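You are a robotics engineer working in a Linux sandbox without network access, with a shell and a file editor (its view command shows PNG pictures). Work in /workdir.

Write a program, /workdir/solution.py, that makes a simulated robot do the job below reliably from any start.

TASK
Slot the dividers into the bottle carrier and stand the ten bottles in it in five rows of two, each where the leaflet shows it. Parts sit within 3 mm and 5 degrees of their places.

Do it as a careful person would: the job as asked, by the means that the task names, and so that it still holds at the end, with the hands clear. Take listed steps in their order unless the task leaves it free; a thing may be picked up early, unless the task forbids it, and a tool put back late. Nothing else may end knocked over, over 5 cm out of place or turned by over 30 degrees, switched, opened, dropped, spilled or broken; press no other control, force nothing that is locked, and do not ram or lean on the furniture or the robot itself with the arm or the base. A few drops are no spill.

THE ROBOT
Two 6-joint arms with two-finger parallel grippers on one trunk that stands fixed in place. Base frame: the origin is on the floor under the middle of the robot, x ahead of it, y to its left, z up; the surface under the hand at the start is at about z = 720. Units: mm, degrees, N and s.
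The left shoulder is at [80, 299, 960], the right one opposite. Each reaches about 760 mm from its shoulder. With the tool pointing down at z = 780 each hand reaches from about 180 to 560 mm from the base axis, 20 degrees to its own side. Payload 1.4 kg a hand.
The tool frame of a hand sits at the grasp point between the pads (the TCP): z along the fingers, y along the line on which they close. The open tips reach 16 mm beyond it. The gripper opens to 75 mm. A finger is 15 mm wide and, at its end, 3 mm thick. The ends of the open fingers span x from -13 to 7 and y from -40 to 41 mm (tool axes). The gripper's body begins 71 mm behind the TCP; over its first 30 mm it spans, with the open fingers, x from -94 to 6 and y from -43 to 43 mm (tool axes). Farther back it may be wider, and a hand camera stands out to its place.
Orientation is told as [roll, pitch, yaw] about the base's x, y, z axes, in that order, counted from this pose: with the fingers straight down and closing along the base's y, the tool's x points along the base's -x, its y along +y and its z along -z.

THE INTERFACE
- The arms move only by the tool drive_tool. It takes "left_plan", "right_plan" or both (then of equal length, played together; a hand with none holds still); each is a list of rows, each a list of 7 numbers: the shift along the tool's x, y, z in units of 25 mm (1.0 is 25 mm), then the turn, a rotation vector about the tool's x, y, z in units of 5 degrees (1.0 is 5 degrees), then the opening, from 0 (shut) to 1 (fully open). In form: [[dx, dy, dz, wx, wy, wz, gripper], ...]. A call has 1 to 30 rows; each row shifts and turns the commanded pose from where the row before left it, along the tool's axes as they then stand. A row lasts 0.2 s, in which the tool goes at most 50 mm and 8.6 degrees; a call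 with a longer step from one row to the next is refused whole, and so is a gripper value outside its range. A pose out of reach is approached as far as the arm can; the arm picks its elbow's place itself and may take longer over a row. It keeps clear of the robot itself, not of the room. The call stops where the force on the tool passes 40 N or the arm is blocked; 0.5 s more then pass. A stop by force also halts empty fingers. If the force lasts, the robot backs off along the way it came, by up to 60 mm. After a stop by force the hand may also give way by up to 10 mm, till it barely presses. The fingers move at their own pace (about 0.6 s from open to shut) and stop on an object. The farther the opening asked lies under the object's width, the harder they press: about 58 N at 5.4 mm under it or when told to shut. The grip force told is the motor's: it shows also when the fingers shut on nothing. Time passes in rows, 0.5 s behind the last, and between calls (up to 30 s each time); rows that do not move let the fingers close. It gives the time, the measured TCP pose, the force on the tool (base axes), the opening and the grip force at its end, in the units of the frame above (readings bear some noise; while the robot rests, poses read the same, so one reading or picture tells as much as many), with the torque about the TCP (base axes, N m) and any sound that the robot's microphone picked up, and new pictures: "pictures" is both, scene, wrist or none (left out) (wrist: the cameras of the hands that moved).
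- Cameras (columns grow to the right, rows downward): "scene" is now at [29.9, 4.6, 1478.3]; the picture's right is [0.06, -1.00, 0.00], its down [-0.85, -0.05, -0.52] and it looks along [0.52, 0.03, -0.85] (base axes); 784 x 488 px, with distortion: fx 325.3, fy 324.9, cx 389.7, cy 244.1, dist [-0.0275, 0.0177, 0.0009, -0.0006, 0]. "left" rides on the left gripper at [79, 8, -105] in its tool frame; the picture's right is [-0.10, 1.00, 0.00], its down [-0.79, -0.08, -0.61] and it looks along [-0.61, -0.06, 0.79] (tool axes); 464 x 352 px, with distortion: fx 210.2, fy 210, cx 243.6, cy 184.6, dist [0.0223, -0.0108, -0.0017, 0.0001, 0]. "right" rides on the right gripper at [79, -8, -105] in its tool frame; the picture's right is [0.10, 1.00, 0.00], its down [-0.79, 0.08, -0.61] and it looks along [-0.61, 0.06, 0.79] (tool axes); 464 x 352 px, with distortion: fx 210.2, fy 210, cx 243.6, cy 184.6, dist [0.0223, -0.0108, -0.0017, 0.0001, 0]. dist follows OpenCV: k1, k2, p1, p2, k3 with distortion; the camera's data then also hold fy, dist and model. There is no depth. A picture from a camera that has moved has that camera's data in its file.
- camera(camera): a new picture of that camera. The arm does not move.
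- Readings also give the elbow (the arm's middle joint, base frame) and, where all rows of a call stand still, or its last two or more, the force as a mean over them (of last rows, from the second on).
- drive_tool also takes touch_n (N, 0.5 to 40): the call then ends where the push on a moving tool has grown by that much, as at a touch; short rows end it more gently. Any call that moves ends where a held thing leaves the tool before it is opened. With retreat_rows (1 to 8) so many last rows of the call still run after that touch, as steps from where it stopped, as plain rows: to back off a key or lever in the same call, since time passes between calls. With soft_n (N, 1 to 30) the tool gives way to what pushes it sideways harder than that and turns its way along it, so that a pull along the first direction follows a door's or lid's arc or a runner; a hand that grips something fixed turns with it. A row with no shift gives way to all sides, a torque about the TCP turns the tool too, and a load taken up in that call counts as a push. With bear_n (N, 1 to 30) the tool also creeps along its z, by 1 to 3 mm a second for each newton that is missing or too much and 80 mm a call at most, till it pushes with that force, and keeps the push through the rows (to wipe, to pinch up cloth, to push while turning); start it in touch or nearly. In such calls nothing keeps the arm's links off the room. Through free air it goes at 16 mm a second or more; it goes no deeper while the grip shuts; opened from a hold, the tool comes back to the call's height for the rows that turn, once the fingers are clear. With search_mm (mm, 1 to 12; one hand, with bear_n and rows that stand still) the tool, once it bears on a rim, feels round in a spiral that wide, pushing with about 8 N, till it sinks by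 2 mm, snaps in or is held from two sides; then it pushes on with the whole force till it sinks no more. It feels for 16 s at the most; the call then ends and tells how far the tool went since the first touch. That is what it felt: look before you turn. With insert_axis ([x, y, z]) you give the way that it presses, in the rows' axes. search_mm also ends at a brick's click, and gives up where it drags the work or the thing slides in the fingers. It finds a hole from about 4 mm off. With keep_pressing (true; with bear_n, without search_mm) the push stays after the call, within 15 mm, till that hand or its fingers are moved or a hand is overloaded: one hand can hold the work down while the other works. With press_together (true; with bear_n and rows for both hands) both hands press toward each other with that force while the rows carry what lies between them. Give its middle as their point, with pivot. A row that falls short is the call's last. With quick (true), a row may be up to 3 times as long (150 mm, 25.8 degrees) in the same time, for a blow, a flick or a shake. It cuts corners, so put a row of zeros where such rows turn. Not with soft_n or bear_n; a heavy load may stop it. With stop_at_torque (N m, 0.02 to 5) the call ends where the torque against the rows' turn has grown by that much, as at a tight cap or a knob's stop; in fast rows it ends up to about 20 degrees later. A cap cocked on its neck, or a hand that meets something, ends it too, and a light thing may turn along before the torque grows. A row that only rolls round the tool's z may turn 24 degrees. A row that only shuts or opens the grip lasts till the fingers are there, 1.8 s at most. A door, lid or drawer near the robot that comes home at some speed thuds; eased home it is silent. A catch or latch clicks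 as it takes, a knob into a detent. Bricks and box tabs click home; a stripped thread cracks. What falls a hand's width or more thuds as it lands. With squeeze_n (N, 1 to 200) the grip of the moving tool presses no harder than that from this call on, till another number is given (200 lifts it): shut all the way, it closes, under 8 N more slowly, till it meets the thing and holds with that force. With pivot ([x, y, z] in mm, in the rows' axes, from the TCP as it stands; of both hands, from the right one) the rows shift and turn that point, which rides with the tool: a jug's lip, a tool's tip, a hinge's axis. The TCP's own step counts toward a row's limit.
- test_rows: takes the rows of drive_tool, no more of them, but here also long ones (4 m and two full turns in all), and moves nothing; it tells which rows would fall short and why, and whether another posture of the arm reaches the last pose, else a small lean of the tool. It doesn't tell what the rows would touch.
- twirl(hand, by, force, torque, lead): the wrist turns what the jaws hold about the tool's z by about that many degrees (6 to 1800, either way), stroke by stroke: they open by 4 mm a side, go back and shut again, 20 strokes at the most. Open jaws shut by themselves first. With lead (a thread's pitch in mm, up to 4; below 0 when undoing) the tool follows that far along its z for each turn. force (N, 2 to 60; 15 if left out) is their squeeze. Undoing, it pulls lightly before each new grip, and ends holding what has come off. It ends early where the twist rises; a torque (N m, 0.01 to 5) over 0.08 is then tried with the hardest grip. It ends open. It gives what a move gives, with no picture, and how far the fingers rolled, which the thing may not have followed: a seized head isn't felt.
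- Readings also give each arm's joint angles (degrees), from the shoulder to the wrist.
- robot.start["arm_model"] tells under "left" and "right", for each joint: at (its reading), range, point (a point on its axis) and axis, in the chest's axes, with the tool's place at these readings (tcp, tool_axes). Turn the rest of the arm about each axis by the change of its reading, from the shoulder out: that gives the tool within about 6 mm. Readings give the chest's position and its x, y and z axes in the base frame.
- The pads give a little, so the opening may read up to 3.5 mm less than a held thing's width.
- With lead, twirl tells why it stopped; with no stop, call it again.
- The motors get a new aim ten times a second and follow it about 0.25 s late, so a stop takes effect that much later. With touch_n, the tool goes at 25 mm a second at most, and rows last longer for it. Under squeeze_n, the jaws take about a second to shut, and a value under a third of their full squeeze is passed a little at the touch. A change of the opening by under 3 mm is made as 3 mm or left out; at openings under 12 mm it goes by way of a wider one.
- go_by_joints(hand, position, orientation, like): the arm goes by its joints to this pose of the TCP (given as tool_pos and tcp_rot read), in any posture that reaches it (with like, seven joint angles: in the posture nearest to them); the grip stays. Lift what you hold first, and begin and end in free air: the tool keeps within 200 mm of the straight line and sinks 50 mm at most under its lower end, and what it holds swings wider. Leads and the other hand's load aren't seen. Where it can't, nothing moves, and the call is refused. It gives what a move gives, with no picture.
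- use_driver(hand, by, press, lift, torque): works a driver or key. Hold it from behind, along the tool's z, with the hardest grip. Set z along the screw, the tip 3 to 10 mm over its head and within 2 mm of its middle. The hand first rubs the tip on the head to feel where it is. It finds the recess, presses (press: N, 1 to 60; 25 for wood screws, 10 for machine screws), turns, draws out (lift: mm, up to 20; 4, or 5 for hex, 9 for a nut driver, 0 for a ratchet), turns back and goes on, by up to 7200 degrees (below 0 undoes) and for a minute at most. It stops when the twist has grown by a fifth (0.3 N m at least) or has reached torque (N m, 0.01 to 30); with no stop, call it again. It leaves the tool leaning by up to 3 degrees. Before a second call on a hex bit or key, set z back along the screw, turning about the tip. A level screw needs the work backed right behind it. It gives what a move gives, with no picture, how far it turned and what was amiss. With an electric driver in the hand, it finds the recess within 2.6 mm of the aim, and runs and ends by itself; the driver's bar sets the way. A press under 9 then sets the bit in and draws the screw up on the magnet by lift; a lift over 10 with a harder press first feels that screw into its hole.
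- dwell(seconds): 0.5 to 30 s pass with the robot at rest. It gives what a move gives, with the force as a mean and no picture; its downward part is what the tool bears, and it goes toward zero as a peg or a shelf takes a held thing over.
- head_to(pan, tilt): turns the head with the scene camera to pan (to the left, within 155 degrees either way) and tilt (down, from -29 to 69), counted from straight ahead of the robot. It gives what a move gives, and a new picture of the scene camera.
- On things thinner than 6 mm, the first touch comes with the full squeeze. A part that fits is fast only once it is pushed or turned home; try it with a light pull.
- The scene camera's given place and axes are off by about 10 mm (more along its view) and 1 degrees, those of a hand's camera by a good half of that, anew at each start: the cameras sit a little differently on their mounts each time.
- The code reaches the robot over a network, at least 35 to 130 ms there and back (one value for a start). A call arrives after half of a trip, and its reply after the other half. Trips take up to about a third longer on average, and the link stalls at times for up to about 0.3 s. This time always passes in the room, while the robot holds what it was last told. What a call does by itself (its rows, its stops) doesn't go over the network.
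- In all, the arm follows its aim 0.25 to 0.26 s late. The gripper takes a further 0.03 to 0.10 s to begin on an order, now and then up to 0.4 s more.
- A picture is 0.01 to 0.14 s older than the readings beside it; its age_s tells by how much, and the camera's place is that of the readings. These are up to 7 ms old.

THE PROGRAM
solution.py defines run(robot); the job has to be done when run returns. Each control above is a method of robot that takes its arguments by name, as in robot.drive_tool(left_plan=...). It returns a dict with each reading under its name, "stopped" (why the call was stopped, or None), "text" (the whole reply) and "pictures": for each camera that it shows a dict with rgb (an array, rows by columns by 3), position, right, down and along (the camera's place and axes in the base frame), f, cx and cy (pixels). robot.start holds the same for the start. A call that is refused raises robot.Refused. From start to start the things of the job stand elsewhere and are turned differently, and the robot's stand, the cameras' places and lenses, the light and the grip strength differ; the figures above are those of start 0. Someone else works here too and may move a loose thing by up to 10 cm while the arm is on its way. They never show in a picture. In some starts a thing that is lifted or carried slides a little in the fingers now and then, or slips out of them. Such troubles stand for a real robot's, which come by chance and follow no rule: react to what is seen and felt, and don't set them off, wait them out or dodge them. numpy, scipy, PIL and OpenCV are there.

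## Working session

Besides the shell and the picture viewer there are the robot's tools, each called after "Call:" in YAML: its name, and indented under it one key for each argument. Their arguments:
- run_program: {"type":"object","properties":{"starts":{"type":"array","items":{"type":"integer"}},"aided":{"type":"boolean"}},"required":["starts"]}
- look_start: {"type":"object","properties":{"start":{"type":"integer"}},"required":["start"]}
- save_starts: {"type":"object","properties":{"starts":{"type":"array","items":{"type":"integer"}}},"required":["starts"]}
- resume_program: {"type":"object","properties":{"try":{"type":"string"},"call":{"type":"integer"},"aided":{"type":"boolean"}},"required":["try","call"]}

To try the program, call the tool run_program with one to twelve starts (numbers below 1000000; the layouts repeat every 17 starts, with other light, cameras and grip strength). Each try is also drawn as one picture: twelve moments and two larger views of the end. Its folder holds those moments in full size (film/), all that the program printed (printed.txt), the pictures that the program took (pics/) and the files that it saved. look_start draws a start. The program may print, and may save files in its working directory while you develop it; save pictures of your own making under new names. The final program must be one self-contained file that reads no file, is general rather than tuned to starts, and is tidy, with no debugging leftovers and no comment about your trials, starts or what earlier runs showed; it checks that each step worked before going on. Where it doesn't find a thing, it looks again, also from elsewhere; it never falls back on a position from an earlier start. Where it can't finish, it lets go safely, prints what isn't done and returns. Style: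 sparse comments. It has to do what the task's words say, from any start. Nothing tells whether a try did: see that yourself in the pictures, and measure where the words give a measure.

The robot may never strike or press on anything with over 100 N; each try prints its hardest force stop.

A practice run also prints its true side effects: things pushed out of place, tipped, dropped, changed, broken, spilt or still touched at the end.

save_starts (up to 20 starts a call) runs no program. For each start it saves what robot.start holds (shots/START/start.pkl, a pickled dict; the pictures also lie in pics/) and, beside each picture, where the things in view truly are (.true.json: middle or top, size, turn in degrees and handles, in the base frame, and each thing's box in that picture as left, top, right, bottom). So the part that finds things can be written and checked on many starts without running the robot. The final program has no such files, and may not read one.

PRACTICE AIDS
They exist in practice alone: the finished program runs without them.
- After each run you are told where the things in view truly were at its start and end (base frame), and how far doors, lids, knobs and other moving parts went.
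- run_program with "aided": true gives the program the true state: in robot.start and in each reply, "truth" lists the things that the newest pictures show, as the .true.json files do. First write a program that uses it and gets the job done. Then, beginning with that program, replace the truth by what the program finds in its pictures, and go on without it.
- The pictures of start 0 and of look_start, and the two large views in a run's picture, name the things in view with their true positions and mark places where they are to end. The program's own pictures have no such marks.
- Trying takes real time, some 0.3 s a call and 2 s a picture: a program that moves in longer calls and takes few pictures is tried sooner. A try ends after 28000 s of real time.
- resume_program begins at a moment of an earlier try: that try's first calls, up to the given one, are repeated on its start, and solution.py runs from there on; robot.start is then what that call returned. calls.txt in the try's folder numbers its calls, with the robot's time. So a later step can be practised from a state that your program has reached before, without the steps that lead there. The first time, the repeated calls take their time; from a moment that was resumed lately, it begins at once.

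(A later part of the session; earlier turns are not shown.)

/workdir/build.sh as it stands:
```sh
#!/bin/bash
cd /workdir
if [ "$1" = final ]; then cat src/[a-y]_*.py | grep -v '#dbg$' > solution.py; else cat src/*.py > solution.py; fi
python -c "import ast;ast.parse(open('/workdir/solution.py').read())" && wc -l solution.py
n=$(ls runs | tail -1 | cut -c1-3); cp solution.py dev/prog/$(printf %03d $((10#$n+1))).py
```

```bash
cd /workdir && cat src/f_watch.py src/z_dbg.py
```

```text
# ---------------------------------------------------------------- keeping track

GROUND = box(np.arange(320, 701, 10), np.arange(-700, 701, 10), (TABLE,))
LOOKOUTS = [(260, 470, 1000, 0, 0), (380, 200, 1000, -20, 0), (470, 330, 980, 0, 5), (400, 500, 980, 15, 0),
            (540, 260, 960, -10, 20), (480, 430, 960, -40, 15), (330, 330, 980, 0, 0)]


def stances(thing, lying):
    """The ways in which a thing may rest on the table or on a tray."""
    if lying:
        level = thing.shape.radius if thing.shape.round else 3
        return shift(z=TABLE + 2 + level) @ spin(np.arange(0, 360, 8)) @ pose(turn([90, 0, 0]), (0, thing.shape.height / 2, 0))
    if thing.shape.round:
        return [shift(z=TABLE + 3)]
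    return shift(z=TABLE if thing.shape is CARRIER else TABLE + 4) @ spin(np.arange(-48, 49, 4))


class Watcher(Mover):
    """Finds the things and keeps their poses up to date."""

    def __init__(self, robot):
        super().__init__(robot)
        self.scene = Frame(self.belief, camera_pose(robot.start["pictures"]["scene"]))
        self.scene.loosen((8, 9, 14, 0.8, 0.8, 0.6))
        self.carrier = Thing(self.belief, "carrier", CARRIER)
        self.dividers = [Thing(self.belief, "divider", DIVIDER) for _ in SLOTS]
        self.bottles = [Thing(self.belief, name, BOTTLES[name]) for name in CELLS]
        self.things += [self.carrier] + self.bottles + self.dividers
        self.votes = np.zeros(len(GROUND))
        self.views = []

    def take_pictures(self, arms=None):
        """New views from the given arms' cameras, or from all cameras."""
        cameras = {arm.name: arm.camera for arm in arms or self.arms} | ({} if arms else {"scene": self.scene})
        self.views = [View(self.robot.camera(camera=name)["pictures"][name], camera) for name, camera in cameras.items()]

    def look(self, arms=None):
        """Updates all things from new pictures, and gives how well each one matched."""
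        self.take_pictures(arms)
        self.views = [v for v in self.views if v.camera is self.scene or self.belief.locate(v)]
        qualities = {}
        for thing in sorted((t for t in self.things if t.known), key=lambda t: t.parent in self.arms):
            if thing.parent in self.arms:
                thing.loosen((0.3, 0.05, 0.3, 0.05, 0.2, 0.05), thing.parent.pose)
            else:
                thing.loosen((0.25, 0.25, 0.03, 0.02, 0.02, 0.1) if thing is self.carrier else (0.12, 0.12, 0.03, 0.02, 0.02, 0.03))
            qualities[thing] = self.belief.fit(thing, self.views)
        missed = [t for t, quality in qualities.items() if quality is not None and quality < SEEN and not t.parent]
        log('  look', ' '.join('%s:%d' % (t.name[:4], 100 * q) for t, q in qualities.items() if q is not None)) #dbg
        shoot(self) #dbg
        if not arms:
            for thing in missed:
                thing.known = False
            for thing in missed:
                qualities[thing] = self.find([thing], thing.at[:2], (120, 120))
            for thing in missed:
                thing.known = True
        return qualities

    def find(self, things, centre=(550, 0), reach=(240, 640), lying=False):
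        """Searches the newest views for things. The best matches are settled first; gives the last one's quality."""
        options, quality = {}, 0
        for thing in things:
            if thing.shape not in options:
                options[thing.shape] = self.belief.scan(thing, self.views, stances(thing, lying), centre, reach)

        def choose(thing):
            spread = (5, 5, 0.05, 0.02, 0.02, 3) if thing is self.carrier else (5, 5, 4, 3, 3, 5) if lying else (
                (4, 4, 2, 0.1, 0.1, 0) if thing.shape.round else (5, 3, 1, 1, 0.2, 3))
            return self.belief.choose(thing, self.views, options[thing.shape], spread)

        def trial(thing):
            saved, known = self.belief.save(), thing.known
            quality = choose(thing)
            self.belief.restore(saved)
            thing.known = known
            return -quality

        for thing in sorted(things, key=trial):
            quality = choose(thing)
            log('  find', thing.name, quality, thing.at, turn_of(thing.pose[:3, :3])) #dbg
        return quality

    def map_table(self):
        """Votes on where the views show bare table, judged by the colour in front of the carrier."""
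        front = apply(self.carrier.pose, box((-90, -105), np.arange(-100, 101, 20), (0,)))
        for view in self.views:
            screens = self.belief.screens(None, view)
            near, seen = (view.inside(view.project(p)) & ~hidden(screens, view.camera.at, p, 8) for p in (front, GROUND))
            if near.sum() > 4:
                wood = np.median(view.colours[view.pixels(view.project(front[near]))], axis=0)
                likeness = view.likeness(view.project(GROUND), (wood, (0.035, 0.045, 0.22)))
                self.votes += seen * (likeness - 0.5) * unit(view.camera.at - GROUND)[:, 2] ** 4

    def lookout(self, arm, index):
        x, y, z, yaw, tilt = LOOKOUTS[index]
        self.travel(arm, tool((x, y * arm.side, z), yaw * arm.side, tilt))

    def survey(self):
        for arm in self.arms:
            self.belief.match([(arm, View(self.robot.start["pictures"][arm.name], arm.camera))], Arm.trace_fingers)
            self.take_over(arm, self.robot.start)
        for index in range(len(LOOKOUTS)):
            for arm in self.arms:
                self.lookout(arm, index)
            if not self.carrier.known:
                self.take_pictures()
                self.views = self.views[-1:]
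                self.find([self.carrier], reach=(200, 200))
                if not self.carrier.known:
                    continue
                self.find(self.bottles)
            self.look()
            if index >= 2:
                self.find([t for t in self.things if not t.known])
            self.map_table()
            if index >= 2 and all(t.known for t in self.things):
                break


import sys, time, pickle, os
np.set_printoptions(precision=2, suppress=True, linewidth=250, legacy='1.25')
DBG = dict(t=0, n=0, shot=0, out=None, calls=[], truth={}, t0=time.time(), pic=None)
def log(*a):
    print('%5.1f' % DBG['t'], *[round(float(x), 2) if isinstance(x, (float, np.floating)) else x for x in a], file=DBG['out'], flush=True)
def shoot(job):
    DBG['shot'] += 1
    log('  shot', DBG['shot'], 'call', DBG['n'])
    if DBG['pic']: DBG['pic'](job, DBG['shot'])
def true(job, thing, parent, place):
    L = [t for k in ('scene', 'left', 'right') for t in DBG['truth'].get(k, [])]
    c = [t for t in L if t['name'] == 'bottle carrier']
    m = [t for t in L if thing.name in t['name'] and 'tray' not in t['name'] and norm(t['centre'] - thing.middle) < 24]
    if not c or not m: return None
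    C = pose(turn([0, 0, c[0]['yaw'] + 90]), [*c[0]['centre'][:2], 720]) if parent else np.eye(4)
    if parent and abs(turn_of(job.carrier.pose[:3, :3])[2] - c[0]['yaw'] - 90) < .6: C[:3, :3] = job.carrier.pose[:3, :3]
    return str(apply(inv(C @ place), m[0]['centre']) - UP * thing.shape.height / 2) + ' tilt %s abs %s' % (m[0]['tilt'], thing.middle - m[0]['centre'])
class Spy:
    def __init__(s, robot):
        s.r, s.start, s.Refused = robot, robot.start, robot.Refused
        s.keep('start', {}, robot.start)
    def keep(s, name, k, r):
        c = dict(r); c['pictures'] = {}
        for n, p in r.get('pictures', {}).items():
            c['pictures'][n] = dict(p, rgb=cv2.imencode('.png', np.asarray(p['rgb']), [cv2.IMWRITE_PNG_COMPRESSION, 1])[1] if name == 'start' else None)
        DBG['calls'].append((name, k, c))
    def __getattr__(s, name):
        def f(**k):
            DBG['n'] += 1
            try: r = getattr(s.r, name)(**k)
            except s.Refused as e:
                log('REFUSED', name, e); DBG['calls'].append((name, k, str(e))); raise
            DBG['t'] = r.get('time_s', DBG['t']); s.keep(name, k, r)
            if 'time_s' in r: DBG['last'] = r
            if 'truth' in r and r.get('pictures'): DBG['truth'][list(r['pictures'])[0]] = r['truth']
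            ex = {a: b for a, b in r.items() if a not in s.start and 'mean' not in a and a != 'taken' and 'allow' not in a}
            if r.get('stopped') or ex: log('REPLY', name, r.get('stopped'), ex)
            return r
        return f
_run = run
def run(robot):
    DBG['out'] = open('out.txt', 'w')
    try: _run(Spy(robot))
    finally:
        log('END real', time.time() - DBG['t0'], 'cpu', time.process_time())
        pickle.dump(DBG['calls'], open('calls.pkl', 'wb'))
```

```bash
cd /workdir && cat src/g_job.py
```

```text
# ---------------------------------------------------------------- the job

Plan = namedtuple("Plan", "merit arm pick put")
ENTRY = 72.0


class Job(Watcher):
    def steer(self, arm, aim, point, tolerance, rounds=6, landing=False):
        """Corrects the tool by sight until a point on it lies as at the pose aim().

        With landing, the error is judged as it will be once the shoulder has lowered the point."""
        urge = np.zeros(6)
        for left in range(rounds, -1, -1):
            goal, here = aim(), apply(arm.pose, point)
            error = np.r_[apply(goal, point) - here, turn_of(goal[:3, :3] @ arm.pose[:3, :3].T)]
            J = arm.chain.jacobian(arm.joints, here)[1]
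            across = unit(goal[:3, 1] * (1, 1, 0))
            W = np.kron(np.eye(2), [np.cross(across, UP), across, UP]) / np.array(tolerance)[:, None]
            if landing:
                W[:, 2] -= W @ J[:, 1] / J[2, 1]
            miss = W @ error
            if landing:
                W[2, 2] = 1 / tolerance[2]
                miss[2] = (error[2] + tolerance[2] + 1) / tolerance[2]
            log('   steer', miss * tolerance) #dbg
            if abs(miss).max() < 1 or not left:
                return abs(miss).max()
            urge = self.nudge(arm, W @ J, miss, urge)
            self.look([arm])

    # Planning

    def merits(self, arm, shape, T, rise, opening, solids):
        """For each grip on a thing at T: its best merit, and the tool's pose in the thing's frame for it."""
        grips = spin(shape.spins)[:, None] @ shape.grips
        poses = T @ grips
        merit = np.full(poses.shape[:2], -99.0)
        outward = unit((T[:3, 3] - arm.chain.points[0]) * (1, 1, 0))
        ok = (poses[..., :3, 1] @ np.cross(UP, outward) > -0.35) & (poses[..., 2, 2] < -0.3)
        if ok.any():
            q, reach = arm.solve(np.array([poses[ok], shift(z=rise) @ poses[ok]]))
            reach = reach.min(0)
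            ok[ok], q, reach = reach > -6, q[:, reach > -6], reach[reach > -6]
        if ok.any():
            room = self.clearance(poses[ok], hand_skin(round(opening)), solids, TABLE + (12 if T[2, 2] > 0.7 else -4))
            merit[ok] = (np.minimum(room, 20) + 0.3 * np.minimum(reach, 20) - 0.03 * abs(q[0, :, 5])
                         - 99 * (reach < 0) - 3 * np.maximum(8 - room, 0))
        return merit.max(0), grips[merit.argmax(0), np.arange(len(shape.grips))]

    def plan(self, thing, source, target, ignore=()):
        """The best hand and grip to take a thing from one pose to another."""
        shape, plans = thing.shape, []
        width = shape.width(shape.grips[0])
        for arm in self.arms:
            solids = self.obstacles(arm, [thing, *ignore])
            (first, picks), (second, puts) = (
                self.merits(arm, shape, T, ENTRY + (12 if shape.round else 0) if self.inside(T) else 50, opening, solids)
                for T, opening in ((source, self.opening(width, source)), (target, width + 8)))
            merit = np.minimum(first, second) + 0.2 * np.maximum(first, second)
            merit -= 0.12 * abs(shape.grips[:, 0, 3]) + 4 * shape.grips[:, 0, 2] ** 2
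            i = merit.argmax()
            plans.append(Plan(merit[i], arm, picks[i], puts[i]))
        return max(plans, key=lambda plan: plan.merit)

    def inside(self, T):
        return (abs(apply(inv(self.carrier.pose), T[:3, 3])[:2]) < (70, 160)).all()

    def opening(self, width, T):
        return min(width + (12 if self.inside(T) else 30), OPEN)

    def spots(self, thing, near):
        """Free places on the bare table, nearest first, that are not in the way of a divider's handling."""
        bare = (self.votes > 0.02).reshape(len(np.unique(GROUND[:, 0])), -1).astype(np.uint8)
        room = 10 * cv2.distanceTransform(np.pad(cv2.medianBlur(bare, 3), 1), cv2.DIST_L2, 5)[1:-1, 1:-1].ravel()
        spots = GROUND[room >= 50]
        solids = np.vstack([t.solids() for t in self.things if t.known and t is not thing])
        spots = spots[heights(solids, spots + 40 * UP).max(1).min(0) > 55]
        loose = [d.pose for d in self.dividers if d.known and not d.parent]
        for T in loose + [self.carrier.pose @ slot for slot in SLOTS if loose]:
            spots = spots[(abs(apply(inv(T), spots)[:, :2]) > (240, 90)).any(1)]
        chosen = []
        for spot in spots[np.argsort(norm(spots - near, axis=1))]:
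            if all(norm(spot - other) > 45 for other in chosen):
                chosen.append(spot)
        return [pose(p=spot) for spot in chosen[:10]]

    def set_aside(self, thing, near, least=0):
        """Stands a bottle on a free spot from which it can be taken to its cell."""
        best = least, None, None
        for spot in self.spots(thing, near):
            plan = self.plan(thing, thing.pose, spot)
            if plan.merit > best[0]:
                merit = min(plan.merit, self.plan(thing, spot, self.carrier.pose @ CELLS[thing.name]).merit)
                log('  spot', spot[:3, 3], plan.merit, merit) #dbg
                if merit > best[0]:
                    best = merit + 1, plan, spot
                if merit > 18:
                    break
        _, plan, spot = best
        if plan:
            self.make_way(plan, thing, spot)
            self.pick(thing, plan)
            self.stand(thing, plan, None, spot)
        return bool(plan)

    def make_way(self, plan, thing, target):
        """Puts the idle hand where it is clear of the work and, if it can, sees the target from the side."""
        arm = self.other(plan.arm)
        work = np.array([shift(z=z) @ T for T in (thing.pose @ plan.pick, target @ plan.put) for z in (0, 90)])
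        q = plan.arm.solve(work)[0]
        busy = np.vstack([plan.arm.solids(q) for q in np.vstack([q, np.linspace(q[1], q[3], 6)])])
        skin, focus = hand_skin(round(OPEN)), target[:3, 3] + 90 * UP
        if not self.inside(target) and self.clearance(arm.pose, skin, busy) > 55:
            return
        options = []
        for far, yaw, dip in product(range(230, 600, 40), (70, 55, 85), (35, 45, 25)):
            T = tool((0, 0, 0), -arm.side * yaw, 65 - dip)
            sight = turn([0, 0, -arm.side * yaw]) @ turn([0, dip, 0])[:, 0]
            options.append(pose(p=focus - far * sight - (T @ arm.camera.local)[:3, 3]) @ T)
        options = np.array(options)
        options = options[arm.solve(options)[1] > 3]
        arm.opening = OPEN
        for T in options:
            if self.clearance(T, skin, busy) > 55 and self.clearance(T, skin, self.obstacles(arm)) > 40:
                return self.travel(arm, T)
        self.lookout(arm, 0)

    # Handling

    def pick(self, thing, plan):
        arm, shape, expected = plan.arm, thing.shape, thing.pose
        log('PICK', thing.name, thing.at, arm.name, 'merit', plan.merit, 'at', plan.pick[:3, 3], 'tilt', np.arccos(-plan.pick[2, 2]) / DEG) #dbg
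        width = shape.width(plan.pick)
        above = shift(z=apply(thing.pose, shape.skin)[:, 2].max() + 30 - (thing.pose @ plan.pick)[2, 3])
        arm.opening = self.opening(width, thing.pose)
        self.travel(arm, above @ thing.pose @ plan.pick)
        if (self.look()[thing] or 0) < SEEN or distance(thing.pose, expected) > 20:
            raise Trouble("the %s is not where it was" % thing.name)
        gap = (arm.opening - width) / 2
        self.steer(arm, lambda: above @ thing.pose @ plan.pick, (0, 0, 0), (8, gap / 2, 12, 4, 4, 4), 2)
        self.glide(arm, thing.pose @ plan.pick)
        self.look([arm])
        if self.steer(arm, lambda: thing.pose @ plan.pick, (0, 0, 0), (2.5, 2, 4, 1.5, 2.5, 5 if shape.round else 1.5), 4) > 2.5:
            raise Trouble("the hand does not get to the %s" % thing.name)
        self.grip(arm, 0)
        log('  gripped', arm.width, width, DBG['last'][arm.name + '_gripper_force']) #dbg
        if not max(width - 6, 0.8) < arm.width < width + 4:
            raise Trouble("the grip missed the %s" % thing.name)
        self.attach(thing, arm)
        self.glide(arm, shift(z=35) @ arm.pose, learn=False)
        self.check_hold(arm)

    def attach(self, thing, arm):
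        """The pads centre the thing and square it up; its other errors stay."""
        T = inv(arm.pose) @ thing.pose
        pinch = apply(inv(T), (0, 0, 0)) * ((0, 0, 1) if thing.shape.round else (1, 0, 1))
        axis = T[:3, 2 if thing.shape.round else 1]
        square = unit(axis * ((1, 0, 1) if thing.shape.round else (0, 1, 0)))
        R = turn(np.cross(axis, square) / DEG) @ T[:3, :3]
        thing.put(arm.pose @ pose(R, apply(T, pinch) * (1, 0, 1) - R @ pinch), arm, (1, 0.6, 1, 0.4, 0.6, 0.4), arm.pose)
        arm.held = thing

    def check_hold(self, arm):
        """Measures anew how the thing lies in the fingers, since it may have slid."""
        thing = arm.held
        before = thing.local #dbg
        R, lever = thing.local[:3, :3].T, thing.local[:3, 3]
        root = np.zeros((6, 3))
        root[:3, :2] = 3 * R[:, ::2]
        root[:, 2] = 3 * np.r_[R @ np.cross((0, 1, 0), lever) * DEG, R[:, 1]]
        self.belief.loosen(thing.slot, root)
        quality = self.look()[thing]
        log('  hold', quality, 'slid', (inv(before) @ thing.local)[:3, 3], turn_of((inv(before) @ thing.local)[:3, :3]), 'w', arm.width) #dbg
        if quality is not None and quality < SEEN:
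            raise Trouble("the %s is not seen in the hand" % thing.name)

    def release(self, arm, parent, level):
        """Lets go of the held thing, which then stands at that level, and draws the hand off."""
        thing = arm.held
        self.grip(arm, arm.width + 11)
        arm.held = None
        T = thing.pose
        if thing.shape.round:
            thing.put(shift(*T[:2, 3], level), parent, (1.5, 1.5, 0.3, 0.1, 0.1, 0))
        else:
            thing.put(T, parent, (1, 1, 4, 1, 1, 0.5))
        self.glide(arm, shift(z=apply(T, thing.shape.skin)[:, 2].max() + 32 - arm.pose[2, 3]) @ arm.pose)
        if (self.look()[thing] or 0) < SEEN:
            raise Trouble("the %s is not where it was put" % thing.name)

    def carry(self, thing, plan, parent, place, height):
        """Brings the held thing over a place. Gives the tool's pose as a function of the thing's height."""
        arm = plan.arm

        def aim(z):
            target = parent.pose @ place if parent else place
            return shift(z=z) @ target @ plan.put @ inv(plan.pick) @ inv(thing.local)

        for _ in range(3):
            goal = aim(height)
            self.travel(arm, goal)
            self.check_hold(arm)
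            if distance(aim(height), goal) < 20:
                return aim
        raise Trouble("the place of the %s keeps moving" % thing.name)

    def stand(self, thing, plan, parent, place):
        arm, entry = plan.arm, ENTRY if parent else 15
        log('STAND', thing.name) #dbg
        aim = self.carry(thing, plan, parent, place, entry + 20)
        foot = thing.local[:3, 3]
        if parent:
            self.steer(arm, lambda: aim(entry + 14), foot, (2, 2, 9, 1.5, 1.5, 4), 4)
        self.glide(arm, aim(6), learn=False)
        self.check_hold(arm)
        play = 0.8 if parent else 6
        self.steer(arm, lambda: aim(0), foot, (play, play, 4, 1.5, 1.5, 5), landing=True)
        self.land(arm, aim)
        self.release(arm, parent, TABLE + (FLOOR if parent else 0))
        log('STOOD', thing.name, thing.local[:3, 3] - place[:3, 3], 'true', true(self, thing, parent, place)) #dbg

    def land(self, arm, aim):
        """Lowers the held thing onto its foot by the shoulder alone."""
        for push in (0.3, 0.6, 0.9):
            sink = -arm.chain.jacobian(arm.joints)[1][2, 1]
            step = max(arm.pose[2, 3] - aim(0)[2, 3], 0) / sink * np.eye(6)[1]
            lead = arm.lead((1 + push) * np.eye(6)[1])
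            self.drive(arm, [arm.q + lead + k * step for k in (0.5, 1, 1, 1)] + [arm.q + step + arm.lead(0)])
            log('   land', step[1] * sink, 'left', (arm.pose - aim(0))[:3, 3]) #dbg
            if arm.pose[2, 3] - aim(0)[2, 3] < 2:
                return
        raise Trouble("the %s does not go down" % arm.held.name)

    def slot_in(self, thing, plan, slot):
        arm, mouth = plan.arm, WALL - FLOOR
        log('SLOT', slot[1, 3]) #dbg
        aim = self.carry(thing, plan, self.carrier, slot, ENTRY + 10)
        foot = thing.local[:3, 3]
        for _ in range(4):
            self.glide(arm, aim(mouth + 8), 5)
            self.check_hold(arm)
            self.steer(arm, lambda: aim(mouth + 7), foot, (1.2, 0.9, 5, 1.5, 1.2, 0.6))
            self.glide(arm, aim(mouth - 20), 4, learn=False)
            self.check_hold(arm)
            log('  entered', *rel(self, thing, slot)) #dbg
            if thing.at[2] < TABLE + WALL - 8:
                break
        else:
            raise Trouble("the divider does not enter its grooves")
        for push in (3, 10, 20):
            self.glide(arm, aim(-push), 5, learn=False)
            log('  F', DBG['last'][arm.name + '_ft_force']) #dbg
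            self.check_hold(arm)
            log('  down', *rel(self, thing, slot)) #dbg
            if thing.at[2] < TABLE + FLOOR + 1.5:
                break
        self.relax(arm)
        self.release(arm, self.carrier, TABLE + FLOOR)
        log('SLOTTED', *rel(self, thing, slot)) #dbg

    # Steps

    def do_divider(self, slot):
        target = self.carrier.pose @ slot
        loose = [d for d in self.dividers if d.known and not d.parent]
        thing = min(loose, key=lambda d: norm(d.at - target[:3, 3]))
        bottles = [b for b in self.bottles if b.known and not b.parent]
        plan = self.plan(thing, thing.pose, target, bottles)
        for bottle in bottles:
            sweep = pose(p=box((0,), (0,), (0, 30, 60))) @ thing.pose @ plan.pick
            if self.clearance(sweep, hand_skin(35), bottle.solids(), 0).min() < 16:
                self.set_aside(bottle, bottle.at)
        plan = self.plan(thing, thing.pose, self.carrier.pose @ slot)
        self.make_way(plan, thing, target)
        self.pick(thing, plan)
        self.slot_in(thing, plan, slot)

    def do_bottle(self, thing):
        target = self.carrier.pose @ CELLS[thing.name]
        plan = self.plan(thing, thing.pose, target)
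        if plan.merit < 10 and self.set_aside(thing, target[:3, 3], plan.merit + 4):
            plan = self.plan(thing, thing.pose, target)
        self.make_way(plan, thing, target)
        self.pick(thing, plan)
        self.stand(thing, plan, self.carrier, CELLS[thing.name])

    def recover(self):
        """Lets go, draws the hands back and finds again what is not where it was."""
        for arm in self.arms:
            if arm.held:
                arm.held.put(arm.held.pose, None, np.ones(6))
                arm.held.known, arm.held = False, None
            if arm.opening == 0:
                self.grip(arm, arm.width + 11)
                self.glide(arm, shift(z=40) @ arm.pose)
        for index in (0, 1, 2):
            for arm in self.arms:
                self.lookout(arm, index)
                self.grip(arm, OPEN)
            self.look()
            for lying in (False, True):
                self.find([t for t in self.things if not t.known], lying=lying)
            if all(t.known for t in self.things):
                break

    def work(self):
        self.survey()
        for step, item in [(self.do_divider, slot) for slot in SLOTS] + [(self.do_bottle, b) for b in self.bottles]:
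            for _ in range(2):
                try:
                    step(item)
                    break
                except Trouble as trouble:
                    log('TROUBLE', trouble) #dbg
                    self.recover()
        for arm in self.arms:
            self.lookout(arm, 1)
        self.look()
        for b in self.bottles: log('FINAL', b.name, *rel(self, b, CELLS[b.name])[:4]) #dbg


def rel(job, thing, place): #dbg
    T = inv(job.carrier.pose @ place) @ thing.pose #dbg
    return T[:3, 3], turn_of(T[:3, :3]), 'true', true(job, thing, job.carrier, place), 'carrier', job.carrier.at[:2], turn_of(job.carrier.pose[:3, :3])[2] #dbg
def run(robot):
    Job(robot).work()
```

```bash
cd /workdir && ./build.sh
```

```text
1451 solution.py
```

Call:
run_program:
  starts: [14,3,8,5]
  aided: true

```text
start 14: the program ran to its end; ended at 836 s after 707 calls; force stops 0; side effects: none; picture: runs/010_start14/film.png
truly, at the start (base frame, mm): bottle carrier middle [533.0, -4.0, 771.0], turned -92.0 degrees; divider middle [560.0, 393.0, 760.0], turned -100.0 degrees; divider middle [550.0, 344.0, 760.0], turned -100.0 degrees; divider middle [541.0, 295.0, 760.0], turned -100.0 degrees; divider middle [532.0, 246.0, 760.0], turned -100.0 degrees; small black sports bottle middle [387.0, -364.0, 801.0], turned 0.0 degrees; small pink bottle middle [425.0, 342.0, 792.0], turned 27.0 degrees; small green bottle middle [559.0, -233.0, 798.0], turned 74.0 degrees; small blue bottle middle [387.0, -274.0, 793.0], turned 111.0 degrees; coral pocket flask middle [409.0, 257.0, 800.0], turned 138.0 degrees; small lilac bottle middle [559.0, -405.0, 798.0], turned -175.0 degrees; purple pocket flask middle [473.0, -233.0, 800.0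], turned -138.0 degrees; small white bottle middle [441.0, 426.0, 799.0], turned -111.0 degrees; small yellow bottle middle [473.0, -405.0, 785.0], turned -64.0 degrees; small grey bottle middle [528.0, -319.0, 787.0], turned -27.0 degrees; small bottle tray middle [473.0, -319.0, 726.0], turned -90.0 degrees
truly, at the end (base frame, mm): bottle carrier middle [533.0, -4.0, 771.0], turned -92.0 degrees; divider middle [530.0, -96.0, 766.0], turned -92.0 degrees; divider middle [532.0, -35.0, 766.0], turned -92.0 degrees; divider middle [534.0, 27.0, 766.0], turned -91.0 degrees; divider middle [536.0, 87.0, 766.0], turned -92.0 degrees; small black sports bottle middle [568.0, 116.0, 808.0], turned 5.0 degrees; small pink bottle middle [504.0, 120.0, 798.0], turned -147.0 degrees; small green bottle middle [565.0, 54.0, 804.0], turned 142.0 degrees; small blue bottle middle [500.0, 55.0, 799.0], turned 108.0 degrees; coral pocket flask middle [565.0, -4.0, 806.0], turned 142.0 degrees; small lilac bottle middle [499.0, -5.0, 804.0], turned -118.0 degrees; purple pocket flask middle [564.0, -71.0, 806.0], turned -72.0 degrees; small white bottle middle [497.0, -60.0, 805.0], turned 154.0 degrees; small yellow bottle middle [572.0, -125.0, 808.0], turned 48.0 degrees; small grey bottle middle [495.0, -127.0, 793.0], turned 48.0 degrees; small bottle tray middle [473.0, -319.0, 726.0], turned -90.0 degrees

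start 3: the program crashed; ended at 707 s after 555 calls; force stops 0; side effects: none; picture: runs/010_start3/film.png
truly, at the start (base frame, mm): bottle carrier middle [573.0, -6.0, 771.0], turned -94.0 degrees; divider middle [518.0, 395.0, 760.0], turned -91.0 degrees; divider middle [517.0, 345.0, 760.0], turned -91.0 degrees; divider middle [515.0, 295.0, 760.0], turned -91.0 degrees; divider middle [514.0, 245.0, 760.0], turned -91.0 degrees; small black sports bottle middle [399.0, -399.0, 801.0], turned 0.0 degrees; small pink bottle middle [393.0, 323.0, 792.0], turned 36.0 degrees; small green bottle middle [571.0, -268.0, 798.0], turned 74.0 degrees; small blue bottle middle [399.0, -309.0, 793.0], turned 111.0 degrees; coral pocket flask middle [391.0, 237.0, 800.0], turned 147.0 degrees; small lilac bottle middle [571.0, -440.0, 798.0], turned -175.0 degrees; purple pocket flask middle [485.0, -268.0, 800.0], turned -138.0 degrees; small white bottle middle [395.0, 409.0, 799.0], turned -102.0 degrees; small yellow bottle middle [485.0, -440.0, 785.0], turned -64.0 degrees; small grey bottle middle [540.0, -354.0, 787.0], turned -27.0 degrees; small bottle tray middle [485.0, -354.0, 726.0], turned -90.0 degrees
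truly, at the end (base frame, mm): bottle carrier middle [573.0, -6.0, 771.0], turned -94.0 degrees; divider middle [566.0, -97.0, 766.0], turned -94.0 degrees; divider middle [571.0, -36.0, 766.0], turned -94.0 degrees; divider middle [574.0, 24.0, 766.0], turned -93.0 degrees; divider middle [579.0, 86.0, 766.0], turned -94.0 degrees; small black sports bottle middle [610.0, 112.0, 807.0], turned -13.0 degrees; small pink bottle middle [546.0, 120.0, 798.0], turned -32.0 degrees; small green bottle middle [606.0, 51.0, 805.0], turned 141.0 degrees; small blue bottle middle [541.0, 54.0, 799.0], turned -153.0 degrees; coral pocket flask middle [590.0, -8.0, 796.0], turned 109.0 degrees; small lilac bottle middle [573.0, 5.0, 838.0], turned -96.0 degrees; purple pocket flask middle [485.0, -268.0, 800.0], turned -138.0 degrees; small white bottle middle [419.0, 564.0, 795.0], turned -123.0 degrees; small yellow bottle middle [485.0, -440.0, 785.0], turned -64.0 degrees; small grey bottle middle [540.0, -354.0, 787.0], turned -27.0 degrees; divider tray middle [481.0, 320.0, 732.0], turned -91.0 degrees
Traceback (most recent call last):
  File "solution.py", line 1448, in run
    try: _run(Spy(robot))
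         ~~~~^^^^^^^^^^^^
  File "solution.py", line 1403, in run
    Job(robot).work()
    ~~~~~~~~~~~~~~~^^
  File "solution.py", line 1388, in work
    step(item)
    ~~~~^^^^^^
  File "solution.py", line 1361, in do_bottle
    self.pick(thing, plan)
    ~~~~~~~~~^^^^^^^^^^^^^
  File "solution.py", line 1214, in pick
    if (self.look()[thing] or 0) < SEEN or distance(thing.pose, expected) > 20:
        ~~~~~~~~~~~^^^^^^^
KeyError: <<run_path>.Thing object at 0x7fa8d8f97890>

start 8: the program crashed; ended at 829 s after 749 calls; force stops 0; side effects: carrier grey is still touched; picture: runs/010_start8/film.png
truly, at the start (base frame, mm): bottle carrier middle [569.0, 17.0, 771.0], turned -80.0 degrees; divider middle [538.0, 443.0, 760.0], turned -79.0 degrees; divider middle [548.0, 394.0, 760.0], turned -79.0 degrees; divider middle [558.0, 345.0, 760.0], turned -79.0 degrees; divider middle [568.0, 296.0, 760.0], turned -79.0 degrees; small black sports bottle middle [395.0, -400.0, 801.0], turned 3.0 degrees; small pink bottle middle [433.0, 345.0, 792.0], turned 48.0 degrees; small green bottle middle [560.0, -260.0, 798.0], turned 77.0 degrees; small blue bottle middle [390.0, -310.0, 793.0], turned 114.0 degrees; coral pocket flask middle [450.0, 261.0, 800.0], turned 159.0 degrees; small lilac bottle middle [569.0, -432.0, 798.0], turned -172.0 degrees; purple pocket flask middle [474.0, -265.0, 800.0], turned -135.0 degrees; small white bottle middle [416.0, 429.0, 799.0], turned -90.0 degrees; small yellow bottle middle [483.0, -437.0, 785.0], turned -61.0 degrees; small grey bottle middle [534.0, -348.0, 787.0], turned -24.0 degrees; small bottle tray middle [479.0, -351.0, 726.0], turned -87.0 degrees
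truly, at the end (base frame, mm): bottle carrier middle [569.0, 17.0, 771.0], turned -80.0 degrees; divider middle [585.0, -73.0, 766.0], turned -80.0 degrees; divider middle [574.0, -12.0, 766.0], turned -80.0 degrees; divider middle [564.0, 48.0, 766.0], turned -80.0 degrees; divider middle [553.0, 107.0, 766.0], turned -80.0 degrees; small black sports bottle middle [578.0, 141.0, 807.0], turned 27.0 degrees; small pink bottle middle [515.0, 133.0, 798.0], turned 100.0 degrees; small green bottle middle [588.0, 81.0, 804.0], turned 133.0 degrees; small blue bottle middle [524.0, 68.0, 799.0], turned 126.0 degrees; coral pocket flask middle [596.0, 24.0, 806.0], turned -176.0 degrees; small lilac bottle middle [536.0, 12.0, 804.0], turned -96.0 degrees; purple pocket flask middle [608.0, -38.0, 806.0], turned -75.0 degrees; small white bottle middle [545.0, -48.0, 805.0], turned -126.0 degrees; small yellow bottle middle [619.0, -101.0, 791.0], turned 44.0 degrees; small grey bottle middle [555.0, -108.0, 795.0], turned 37.0 degrees; carrier leaflet middle [828.0, -28.0, 853.0], turned -102.0 degrees
Traceback (most recent call last):
  File "solution.py", line 1448, in run
    try: _run(Spy(robot))
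         ~~~~^^^^^^^^^^^^
  File "solution.py", line 1403, in run
    Job(robot).work()
    ~~~~~~~~~~~~~~~^^
  File "solution.py", line 1388, in work
    step(item)
    ~~~~^^^^^^
  File "solution.py", line 1362, in do_bottle
    self.stand(thing, plan, self.carrier, CELLS[thing.name])
    ~~~~~~~~~~^^^^^^^^^^^^^^^^^^^^^^^^^^^^^^^^^^^^^^^^^^^^^^
  File "solution.py", line 1292, in stand
    self.check_hold(arm)
    ~~~~~~~~~~~~~~~^^^^^
  File "solution.py", line 1249, in check_hold
    quality = self.look()[thing]
              ~~~~~~~~~^^
  File "solution.py", line 997, in look
    self.views = [v for v in self.views if v.camera is self.scene or self.belief.locate(v)]
                                                                     ~~~~~~~~~~~~~~~~~~^^^
  File "solution.py", line 546, in locate
    count, share = self.match(pairs, trace, trust=0.1)
                   ~~~~~~~~~~^^^^^^^^^^^^^^^^^^^^^^^^^
  File "solution.py", line 516, in match
    U, s, _ = np.linalg.svd(J[:, used] @ vectors * np.sqrt(abs(values)), full_matrices=False)
              ~~~~~~~~~~~~~^^^^^^^^^^^^^^^^^^^^^^^^^^^^^^^^^^^^^^^^^^^^^^^^^^^^^^^^^^^^^^^^^^
numpy.linalg.LinAlgError: SVD did not converge

start 5: the program ran to its end; ended at 834 s after 740 calls; force stops 0; side effects: none; picture: runs/010_start5/film.png
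truly, at the start (base frame, mm): bottle carrier middle [575.0, -2.0, 771.0], turned -94.0 degrees; divider middle [533.0, 400.0, 760.0], turned -84.0 degrees; divider middle [538.0, 350.0, 760.0], turned -84.0 degrees; divider middle [543.0, 300.0, 760.0], turned -84.0 degrees; divider middle [548.0, 250.0, 760.0], turned -84.0 degrees; small black sports bottle middle [399.0, -360.0, 801.0], turned 0.0 degrees; small pink bottle middle [418.0, 313.0, 792.0], turned 43.0 degrees; small green bottle middle [571.0, -229.0, 798.0], turned 74.0 degrees; small blue bottle middle [399.0, -270.0, 793.0], turned 111.0 degrees; coral pocket flask middle [427.0, 227.0, 800.0], turned 154.0 degrees; small lilac bottle middle [571.0, -401.0, 798.0], turned -175.0 degrees; purple pocket flask middle [485.0, -229.0, 800.0], turned -138.0 degrees; small white bottle middle [410.0, 398.0, 799.0], turned -95.0 degrees; small yellow bottle middle [485.0, -401.0, 785.0], turned -64.0 degrees; small grey bottle middle [540.0, -315.0, 787.0], turned -27.0 degrees; small bottle tray middle [485.0, -315.0, 726.0], turned -90.0 degrees
truly, at the end (base frame, mm): bottle carrier middle [575.0, -2.0, 771.0], turned -94.0 degrees; divider middle [568.0, -94.0, 766.0], turned -94.0 degrees; divider middle [573.0, -33.0, 766.0], turned -94.0 degrees; divider middle [577.0, 28.0, 766.0], turned -94.0 degrees; divider middle [581.0, 89.0, 766.0], turned -94.0 degrees; small black sports bottle middle [616.0, 115.0, 807.0], turned -20.0 degrees; small pink bottle middle [551.0, 123.0, 798.0], turned -30.0 degrees; small green bottle middle [609.0, 56.0, 804.0], turned 132.0 degrees; small blue bottle middle [545.0, 59.0, 799.0], turned -160.0 degrees; coral pocket flask middle [606.0, -3.0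, 806.0], turned 75.0 degrees; small lilac bottle middle [541.0, -2.0, 804.0], turned -115.0 degrees; purple pocket flask middle [598.0, -69.0, 806.0], turned -80.0 degrees; small white bottle middle [535.0, -59.0, 805.0], turned -51.0 degrees; small yellow bottle middle [595.0, -129.0, 791.0], turned 5.0 degrees; small grey bottle middle [532.0, -122.0, 793.0], turned 22.0 degrees; small bottle tray middle [485.0, -315.0, 726.0], turned -90.0 degrees
```

```bash
cd /workdir && for s in 14 5; do echo == $s; grep -E "PICK|SLOTTED|STOOD|TROUBLE|REPLY|REFUSED|FINAL|END" runs/010_start$s/out.txt | cut -c1-210; done
```

```text
== 14
 24.9 PICK coral [406.02 251.78 721.11] left merit 30.72 at [ -2.95   0.52 142.  ] tilt 7.0
 65.7 STOOD coral [-1.31  0.55 -0.19] true [-2.    5.    0.25] tilt 0 abs [ 0.78 -4.36 -0.44]
 70.7 PICK divider [529.28 238.21 722.97] left merit 28.42 at [ 0.  0. 61.] tilt 20.0
101.7 SLOTTED [ 0.97 -0.37 -2.47] [ 0.2  -0.19  0.15] true [-0.18 -0.45  0.  ] tilt 0 abs [-5.06 -9.05 -2.36] carrier [525.4  -12.92] -3.0
101.7 PICK pink [423.04 335.84 722.15] left merit 28.67 at [ -1.03  -2.82 112.  ] tilt 14.0
135.2 STOOD pink [-4.23 -0.69 -0.1 ] true [-6.   5.   0.2] tilt 0 abs [ 1.77 -5.74 -0.3 ]
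137.8 PICK divider [538.98 286.8  722.42] left merit 26.86 at [ 0.  0. 61.] tilt 25.0
186.9 SLOTTED [ 0.15  0.46 -2.15] [ 0.3 -0.2  0.1] true [-0.08  0.52  0.  ] tilt 0 abs [-6.83 -8.99 -1.68] carrier [525.68 -12.63] -2.93
186.9 PICK white [440.15 420.56 722.14] left merit 30.17 at [ -2.82  -1.03 141.  ] tilt 21.0
218.6 STOOD white [-5.27 -2.57 -0.15] true [-8.  2. -0.] tilt 0 abs [ 2.93 -4.6  -0.14]
221.2 PICK divider [549.2  335.51 722.49] left merit 23.41 at [ 0.  0. 61.] tilt 35.0
257.0 SLOTTED [ 0.63 -0.09 -2.18] [-0.07 -0.15  0.12] true [ 0.08 -0.52  0.  ] tilt 0 abs [-7.39 -8.92 -1.7 ] carrier [525.75 -13.27] -2.92
259.7 PICK divider [558.87 385.5  722.95] left merit 17.57 at [ 0.  0. 61.] tilt 50.0
295.7 SLOTTED [-0.35 -0.27 -2.36] [-0.21  0.1   0.17] true [ 0.21 -0.55  0.  ] tilt 0 abs [-9.28 -9.09 -2.18] carrier [525.72 -13.44] -2.9
301.9 PICK black [ 371.92 -371.66  721.66] right merit 26.71 at [ -2.6  -1.5 131. ] tilt 56.0
348.5 STOOD black [-1.11 -2.65 -0.67] true [-1.21 -0.85  0.5 ] tilt 0 abs [ -7.23 -13.09  -0.78]
353.3 PICK pink [505.74 496.49 718.93] left merit 18.73 at [ -0.52  -2.95 112.  ] tilt 70.0
404.5 STOOD pink [-0.66  0.51 -0.82] true [-1.31  0.91  0.2 ] tilt 0 abs [ -6.83 -10.56  -0.75]
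409.1 PICK green [ 541.86 -245.67  723.23] right merit 25.21 at [ -2.95   0.52 141.  ] tilt 49.0
452.8 STOOD green [-1.5  -2.4  -1.17] true [-2.04 -1.92 -0.2 ] tilt 0 abs [ -8.95 -12.39  -0.66]
455.8 PICK blue [ 368.76 -282.47  723.71] right merit 14.78 at [ -1.93  -2.3  110.  ] tilt 70.0
503.0 STOOD blue [-2.38 -3.99 -1.06] true [-3.04 -3.19 -0.35] tilt 0 abs [ -9.05 -11.25   0.19]
508.7 PICK coral [408.41 507.57 719.24] left merit 18.81 at [ -2.6  -1.5 142. ] tilt 49.0
557.3 STOOD coral [-0.32  1.68 -1.26] true [-0.02  1.12  0.25] tilt 0 abs [-11.02 -12.17  -0.45]
563.1 PICK lilac [ 537.29 -418.09  723.45] right merit 22.44 at [ -2.95   0.52 141.  ] tilt 42.0
605.0 STOOD lilac [-2.18 -2.68 -1.11] true [-1.94 -2.19 -0.2 ] tilt 0 abs [-11.   -11.61  -0.28]
608.1 PICK purple [ 454.94 -243.61  723.92] right merit 27.82 at [ -2.95  -0.52 142.  ] tilt 42.0
650.5 STOOD purple [ 0.45 -4.53 -1.21] true [ 0.32 -4.91  0.25] tilt 0 abs [-12.33 -12.74  -0.42]
654.3 PICK white [455.18 573.88 719.55] left merit 18.84 at [ -2.6  -1.5 141. ] tilt 42.0
695.0 STOOD white [-1.41  5.33 -1.5 ] true [-2.06  4.78 -0.  ] tilt 0 abs [-11.43 -10.55  -0.82]
698.2 PICK yellow [ 450.19 -416.13  723.7 ] right merit 25.76 at [ -2.82   1.03 117.  ] tilt 35.0
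725.8 TROUBLE the yellow is not seen in the hand
761.6 PICK yellow [ 689.66 -140.18  747.38] right merit -35.65 at [ -0.  -3. 117.] tilt 42.0
767.3 TROUBLE the yellow is not where it was
787.2 PICK grey [ 507.26 -331.54  723.53] right merit 27.85 at [ -3.   0. 120.] tilt 28.0
827.1 STOOD grey [-2.81 -3.16 -0.65] true [-1.68 -2.25  0.09] tilt 0 abs [-14.21 -11.87  -0.47]
835.8 FINAL black [-1.73 -0.58 -2.15] [0.08 0.3  3.03] true [-1.21 -0.85  0.5 ] tilt 0 abs [ -8.21 -12.68  -1.9 ]
835.8 FINAL pink [-2.    2.07 -1.53] [0.04 0.33 3.19] true [-1.31  0.91  0.2 ] tilt 0 abs [ -8.22 -10.34  -1.06]
835.8 FINAL green [-3.64 -1.12 -1.91] [0.1  0.79 3.2 ] true [-2.04 -1.92 -0.2 ] tilt 0 abs [ -9.94 -12.06  -1.07]
835.8 FINAL blue [-3.43 -2.25 -1.41] [0.   0.35 3.18] true [-3.04 -3.19 -0.35] tilt 0 abs [ -9.29 -10.45  -0.49]
835.8 FINAL coral [-1.31  1.53 -1.62] [-0.25  0.61  3.34] true [-0.02  1.12  0.25] tilt 0 abs [-11.11 -11.97  -1.32]
835.8 FINAL lilac [-2.75 -1.47 -1.32] [-0.02  0.43  3.34] true [-1.94 -2.19 -0.2 ] tilt 0 abs [-10.86 -10.59  -0.65]
835.8 FINAL purple [ 0.42 -4.58 -1.38] [-0.26  0.19  3.26] true [ 1.32 -4.88  0.25] tilt 0 abs [-12.7  -12.04  -1.18]
835.8 FINAL white [-2.11  4.12 -1.66] [0.08 0.14 3.51] true [-2.02  3.78 -0.  ] tilt 0 abs [-11.72 -11.08  -1.28]
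835.8 FINAL yellow [140.44   7.8   18.56] [ 79.43 -54.48 -52.79] true None
835.8 FINAL grey [-2.84 -2.82 -0.75] [-0.13  0.06  3.13] true [-1.68 -2.25  0.09] tilt 0 abs [-14.36 -11.59  -0.57]
835.8 END real 1207.66 cpu 93.83
== 5
 24.1 PICK coral [414.35 242.11 721.24] left merit 30.34 at [ -2.95   0.52 142.  ] tilt 0.0
 60.2 STOOD coral [-5.83 -0.02  0.05] true None
 65.3 PICK divider [529.86 273.05 723.2 ] left merit 27.42 at [ 0.  0. 61.] tilt 25.0
 99.4 SLOTTED [ 0.9   0.26 -2.44] [-0.22 -0.53  0.04] true [-0.43  0.69  0.  ] tilt 0 abs [-8.06 21.97 -2.32] carrier [570.12  20.1 ] -1.41
 99.4 PICK pink [397.76 329.13 722.66] left merit 29.5 at [ -2.3    1.93 112.  ] tilt 7.0
129.8 STOOD pink [-2.34 -1.81  0.17] true None
132.0 PICK divider [522.51 322.05 722.57] left merit 25.0 at [ 0.  0. 61.] tilt 30.0
164.2 SLOTTED [ 1.08 -0.45 -2.25] [-0.52 -0.38  0.22] true [-0.17  0.56  0.  ] tilt 0 abs [-5.77 21.32 -2.03] carrier [569.64  19.97] -1.34
166.9 PICK divider [513.37 359.44 725.04] left merit 28.72 at [ 0.  0. 61.] tilt 40.0
202.2 SLOTTED [-0.29 -0.52 -2.18] [-0.45 -0.25  0.08] true [0.1  0.43 0.  ] tilt 0 abs [-4.93 20.87 -1.99] carrier [569.29  19.61] -1.42
202.2 PICK white [384.09 414.91 722.88] left merit 29.38 at [ -2.6   1.5 141. ] tilt 7.0
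237.0 STOOD white [-3.79 -1.66 -0.21] true None
239.4 PICK divider [508.12 421.24 722.88] left merit 17.13 at [ 0.  0. 61.] tilt 55.0
276.3 SLOTTED [-1.08  0.23 -2.21] [-0.35 -0.28 -0.25] true [-0.64  0.23  0.  ] tilt 0 abs [-2.39 21.63 -2.27] carrier [568.79  19.72] -1.31
282.6 PICK black [ 408.9  -346.18  723.85] right merit 25.79 at [ -2.3   -1.93 131.  ] tilt 70.0
329.6 STOOD black [-0.13 -3.83 -0.53] true None
335.8 PICK pink [445.45 508.71 720.07] left merit 16.64 at [  0.52  -2.95 112.  ] tilt 63.0
389.2 STOOD pink [-1.13  1.12 -0.45] true None
393.7 PICK green [ 575.72 -206.68  722.83] right merit 19.58 at [ -2.95   0.52 141.  ] tilt 56.0
438.4 STOOD green [-1.84 -1.33 -0.65] true None
441.5 PICK blue [ 405.86 -255.5   723.43] right merit 15.32 at [ -2.3    1.93 110.  ] tilt 70.0
481.1 STOOD blue [-2.9  -3.98 -0.52] true [-3.11 -3.31 -0.35] tilt 0 abs [-8.17 22.04 -0.52]
486.5 PICK coral [361.4  490.79 720.74] left merit 19.89 at [ -1.5  -2.6 142. ] tilt 56.0
504.1 REPLY drive_tool stopped in row 7 (left hand): the held thing left the tool; the commanded pose is now the measured one {'stopped in row 7 (left hand)': 'the held thing left the tool; the commanded pose i
504.9 TROUBLE stopped in row 7 (left hand): the held thing left the tool; the commanded pose is now the measured one
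535.7 PICK coral [348.24 485.59 744.92] left merit 18.15 at [  0.   3. 142.] tilt 70.0
591.3 STOOD coral [-1.81  2.27 -0.75] true None
597.5 PICK lilac [ 583.41 -377.33  722.61] right merit 21.92 at [ -2.95   0.52 141.  ] tilt 42.0
644.8 STOOD lilac [-2.93 -3.51 -0.68] true [-1.85 -3.37 -0.2 ] tilt 0 abs [-6.97 21.99 -0.74]
648.0 PICK purple [ 489.45 -210.21  723.22] right merit 27.02 at [ -2.95  -0.52 142.  ] tilt 56.0
688.9 STOOD purple [-2.9  -3.62 -0.4 ] true None
692.7 PICK white [375.89 568.3  719.81] left merit 16.65 at [ -2.3   -1.93 141.  ] tilt 56.0
740.2 STOOD white [-3.54  1.8  -1.15] true [-3.93  1.35 -0.  ] tilt 0 abs [-3.14 20.76 -1.12]
746.8 PICK yellow [ 496.96 -383.3   722.84] right merit 18.96 at [ -2.95   0.52 117.  ] tilt 42.0
784.4 STOOD yellow [-2.98 -4.71  0.08] true [-3.19 -3.3   0.14] tilt 0 abs [-0.15 22.36 -0.66]
787.2 PICK grey [ 547.26 -294.55  722.53] right merit 16.71 at [ -3.   0. 120.] tilt 42.0
825.7 STOOD grey [-2.76 -2.58 -0.11] true [-2.52 -0.71  0.09] tilt 0 abs [ 0.02 19.18 -0.82]
833.6 FINAL black [-0.95 -1.77 -2.21] [-0.08  0.53  1.54] true None
833.6 FINAL pink [-1.74  2.29 -1.74] [0.16 0.39 1.28] true None
833.6 FINAL green [-3.65  0.55 -1.62] [0.05 0.74 1.09] true None
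833.6 FINAL blue [-3.64 -1.39 -1.29] [0.08 0.42 1.24] true [-2.18 -2.24 -0.35] tilt 0 abs [-9.58 21.95 -1.05]
833.6 FINAL coral [-2.82  1.72 -1.18] [-0.33  0.75  1.33] true None
833.6 FINAL lilac [-3.44 -2.07 -0.97] [-0.02  0.46  1.22] true [-1.92 -2.37 -0.2 ] tilt 0 abs [-6.69 21.37 -1.1 ]
833.6 FINAL purple [-4.09 -3.61 -0.57] [-0.2   0.24  1.18] true None
833.6 FINAL white [-3.51  1.18 -1.05] [-0.18 -0.12  0.97] true [-3.93  1.35 -0.  ] tilt 0 abs [-2.84 20.87 -1.57]
833.6 FINAL yellow [-2.97 -3.78 -0.69] [-0.09 -0.02  1.46] true [-3.19 -3.3   0.14] tilt 0 abs [ 0.28 23.34 -1.67]
833.6 FINAL grey [-2.79 -2.42 -0.19] [-0.19  0.01  1.16] true [-2.52 -0.71  0.09] tilt 0 abs [-0.45 19.27 -1.04]
833.6 END real 1187.26 cpu 89.36
```

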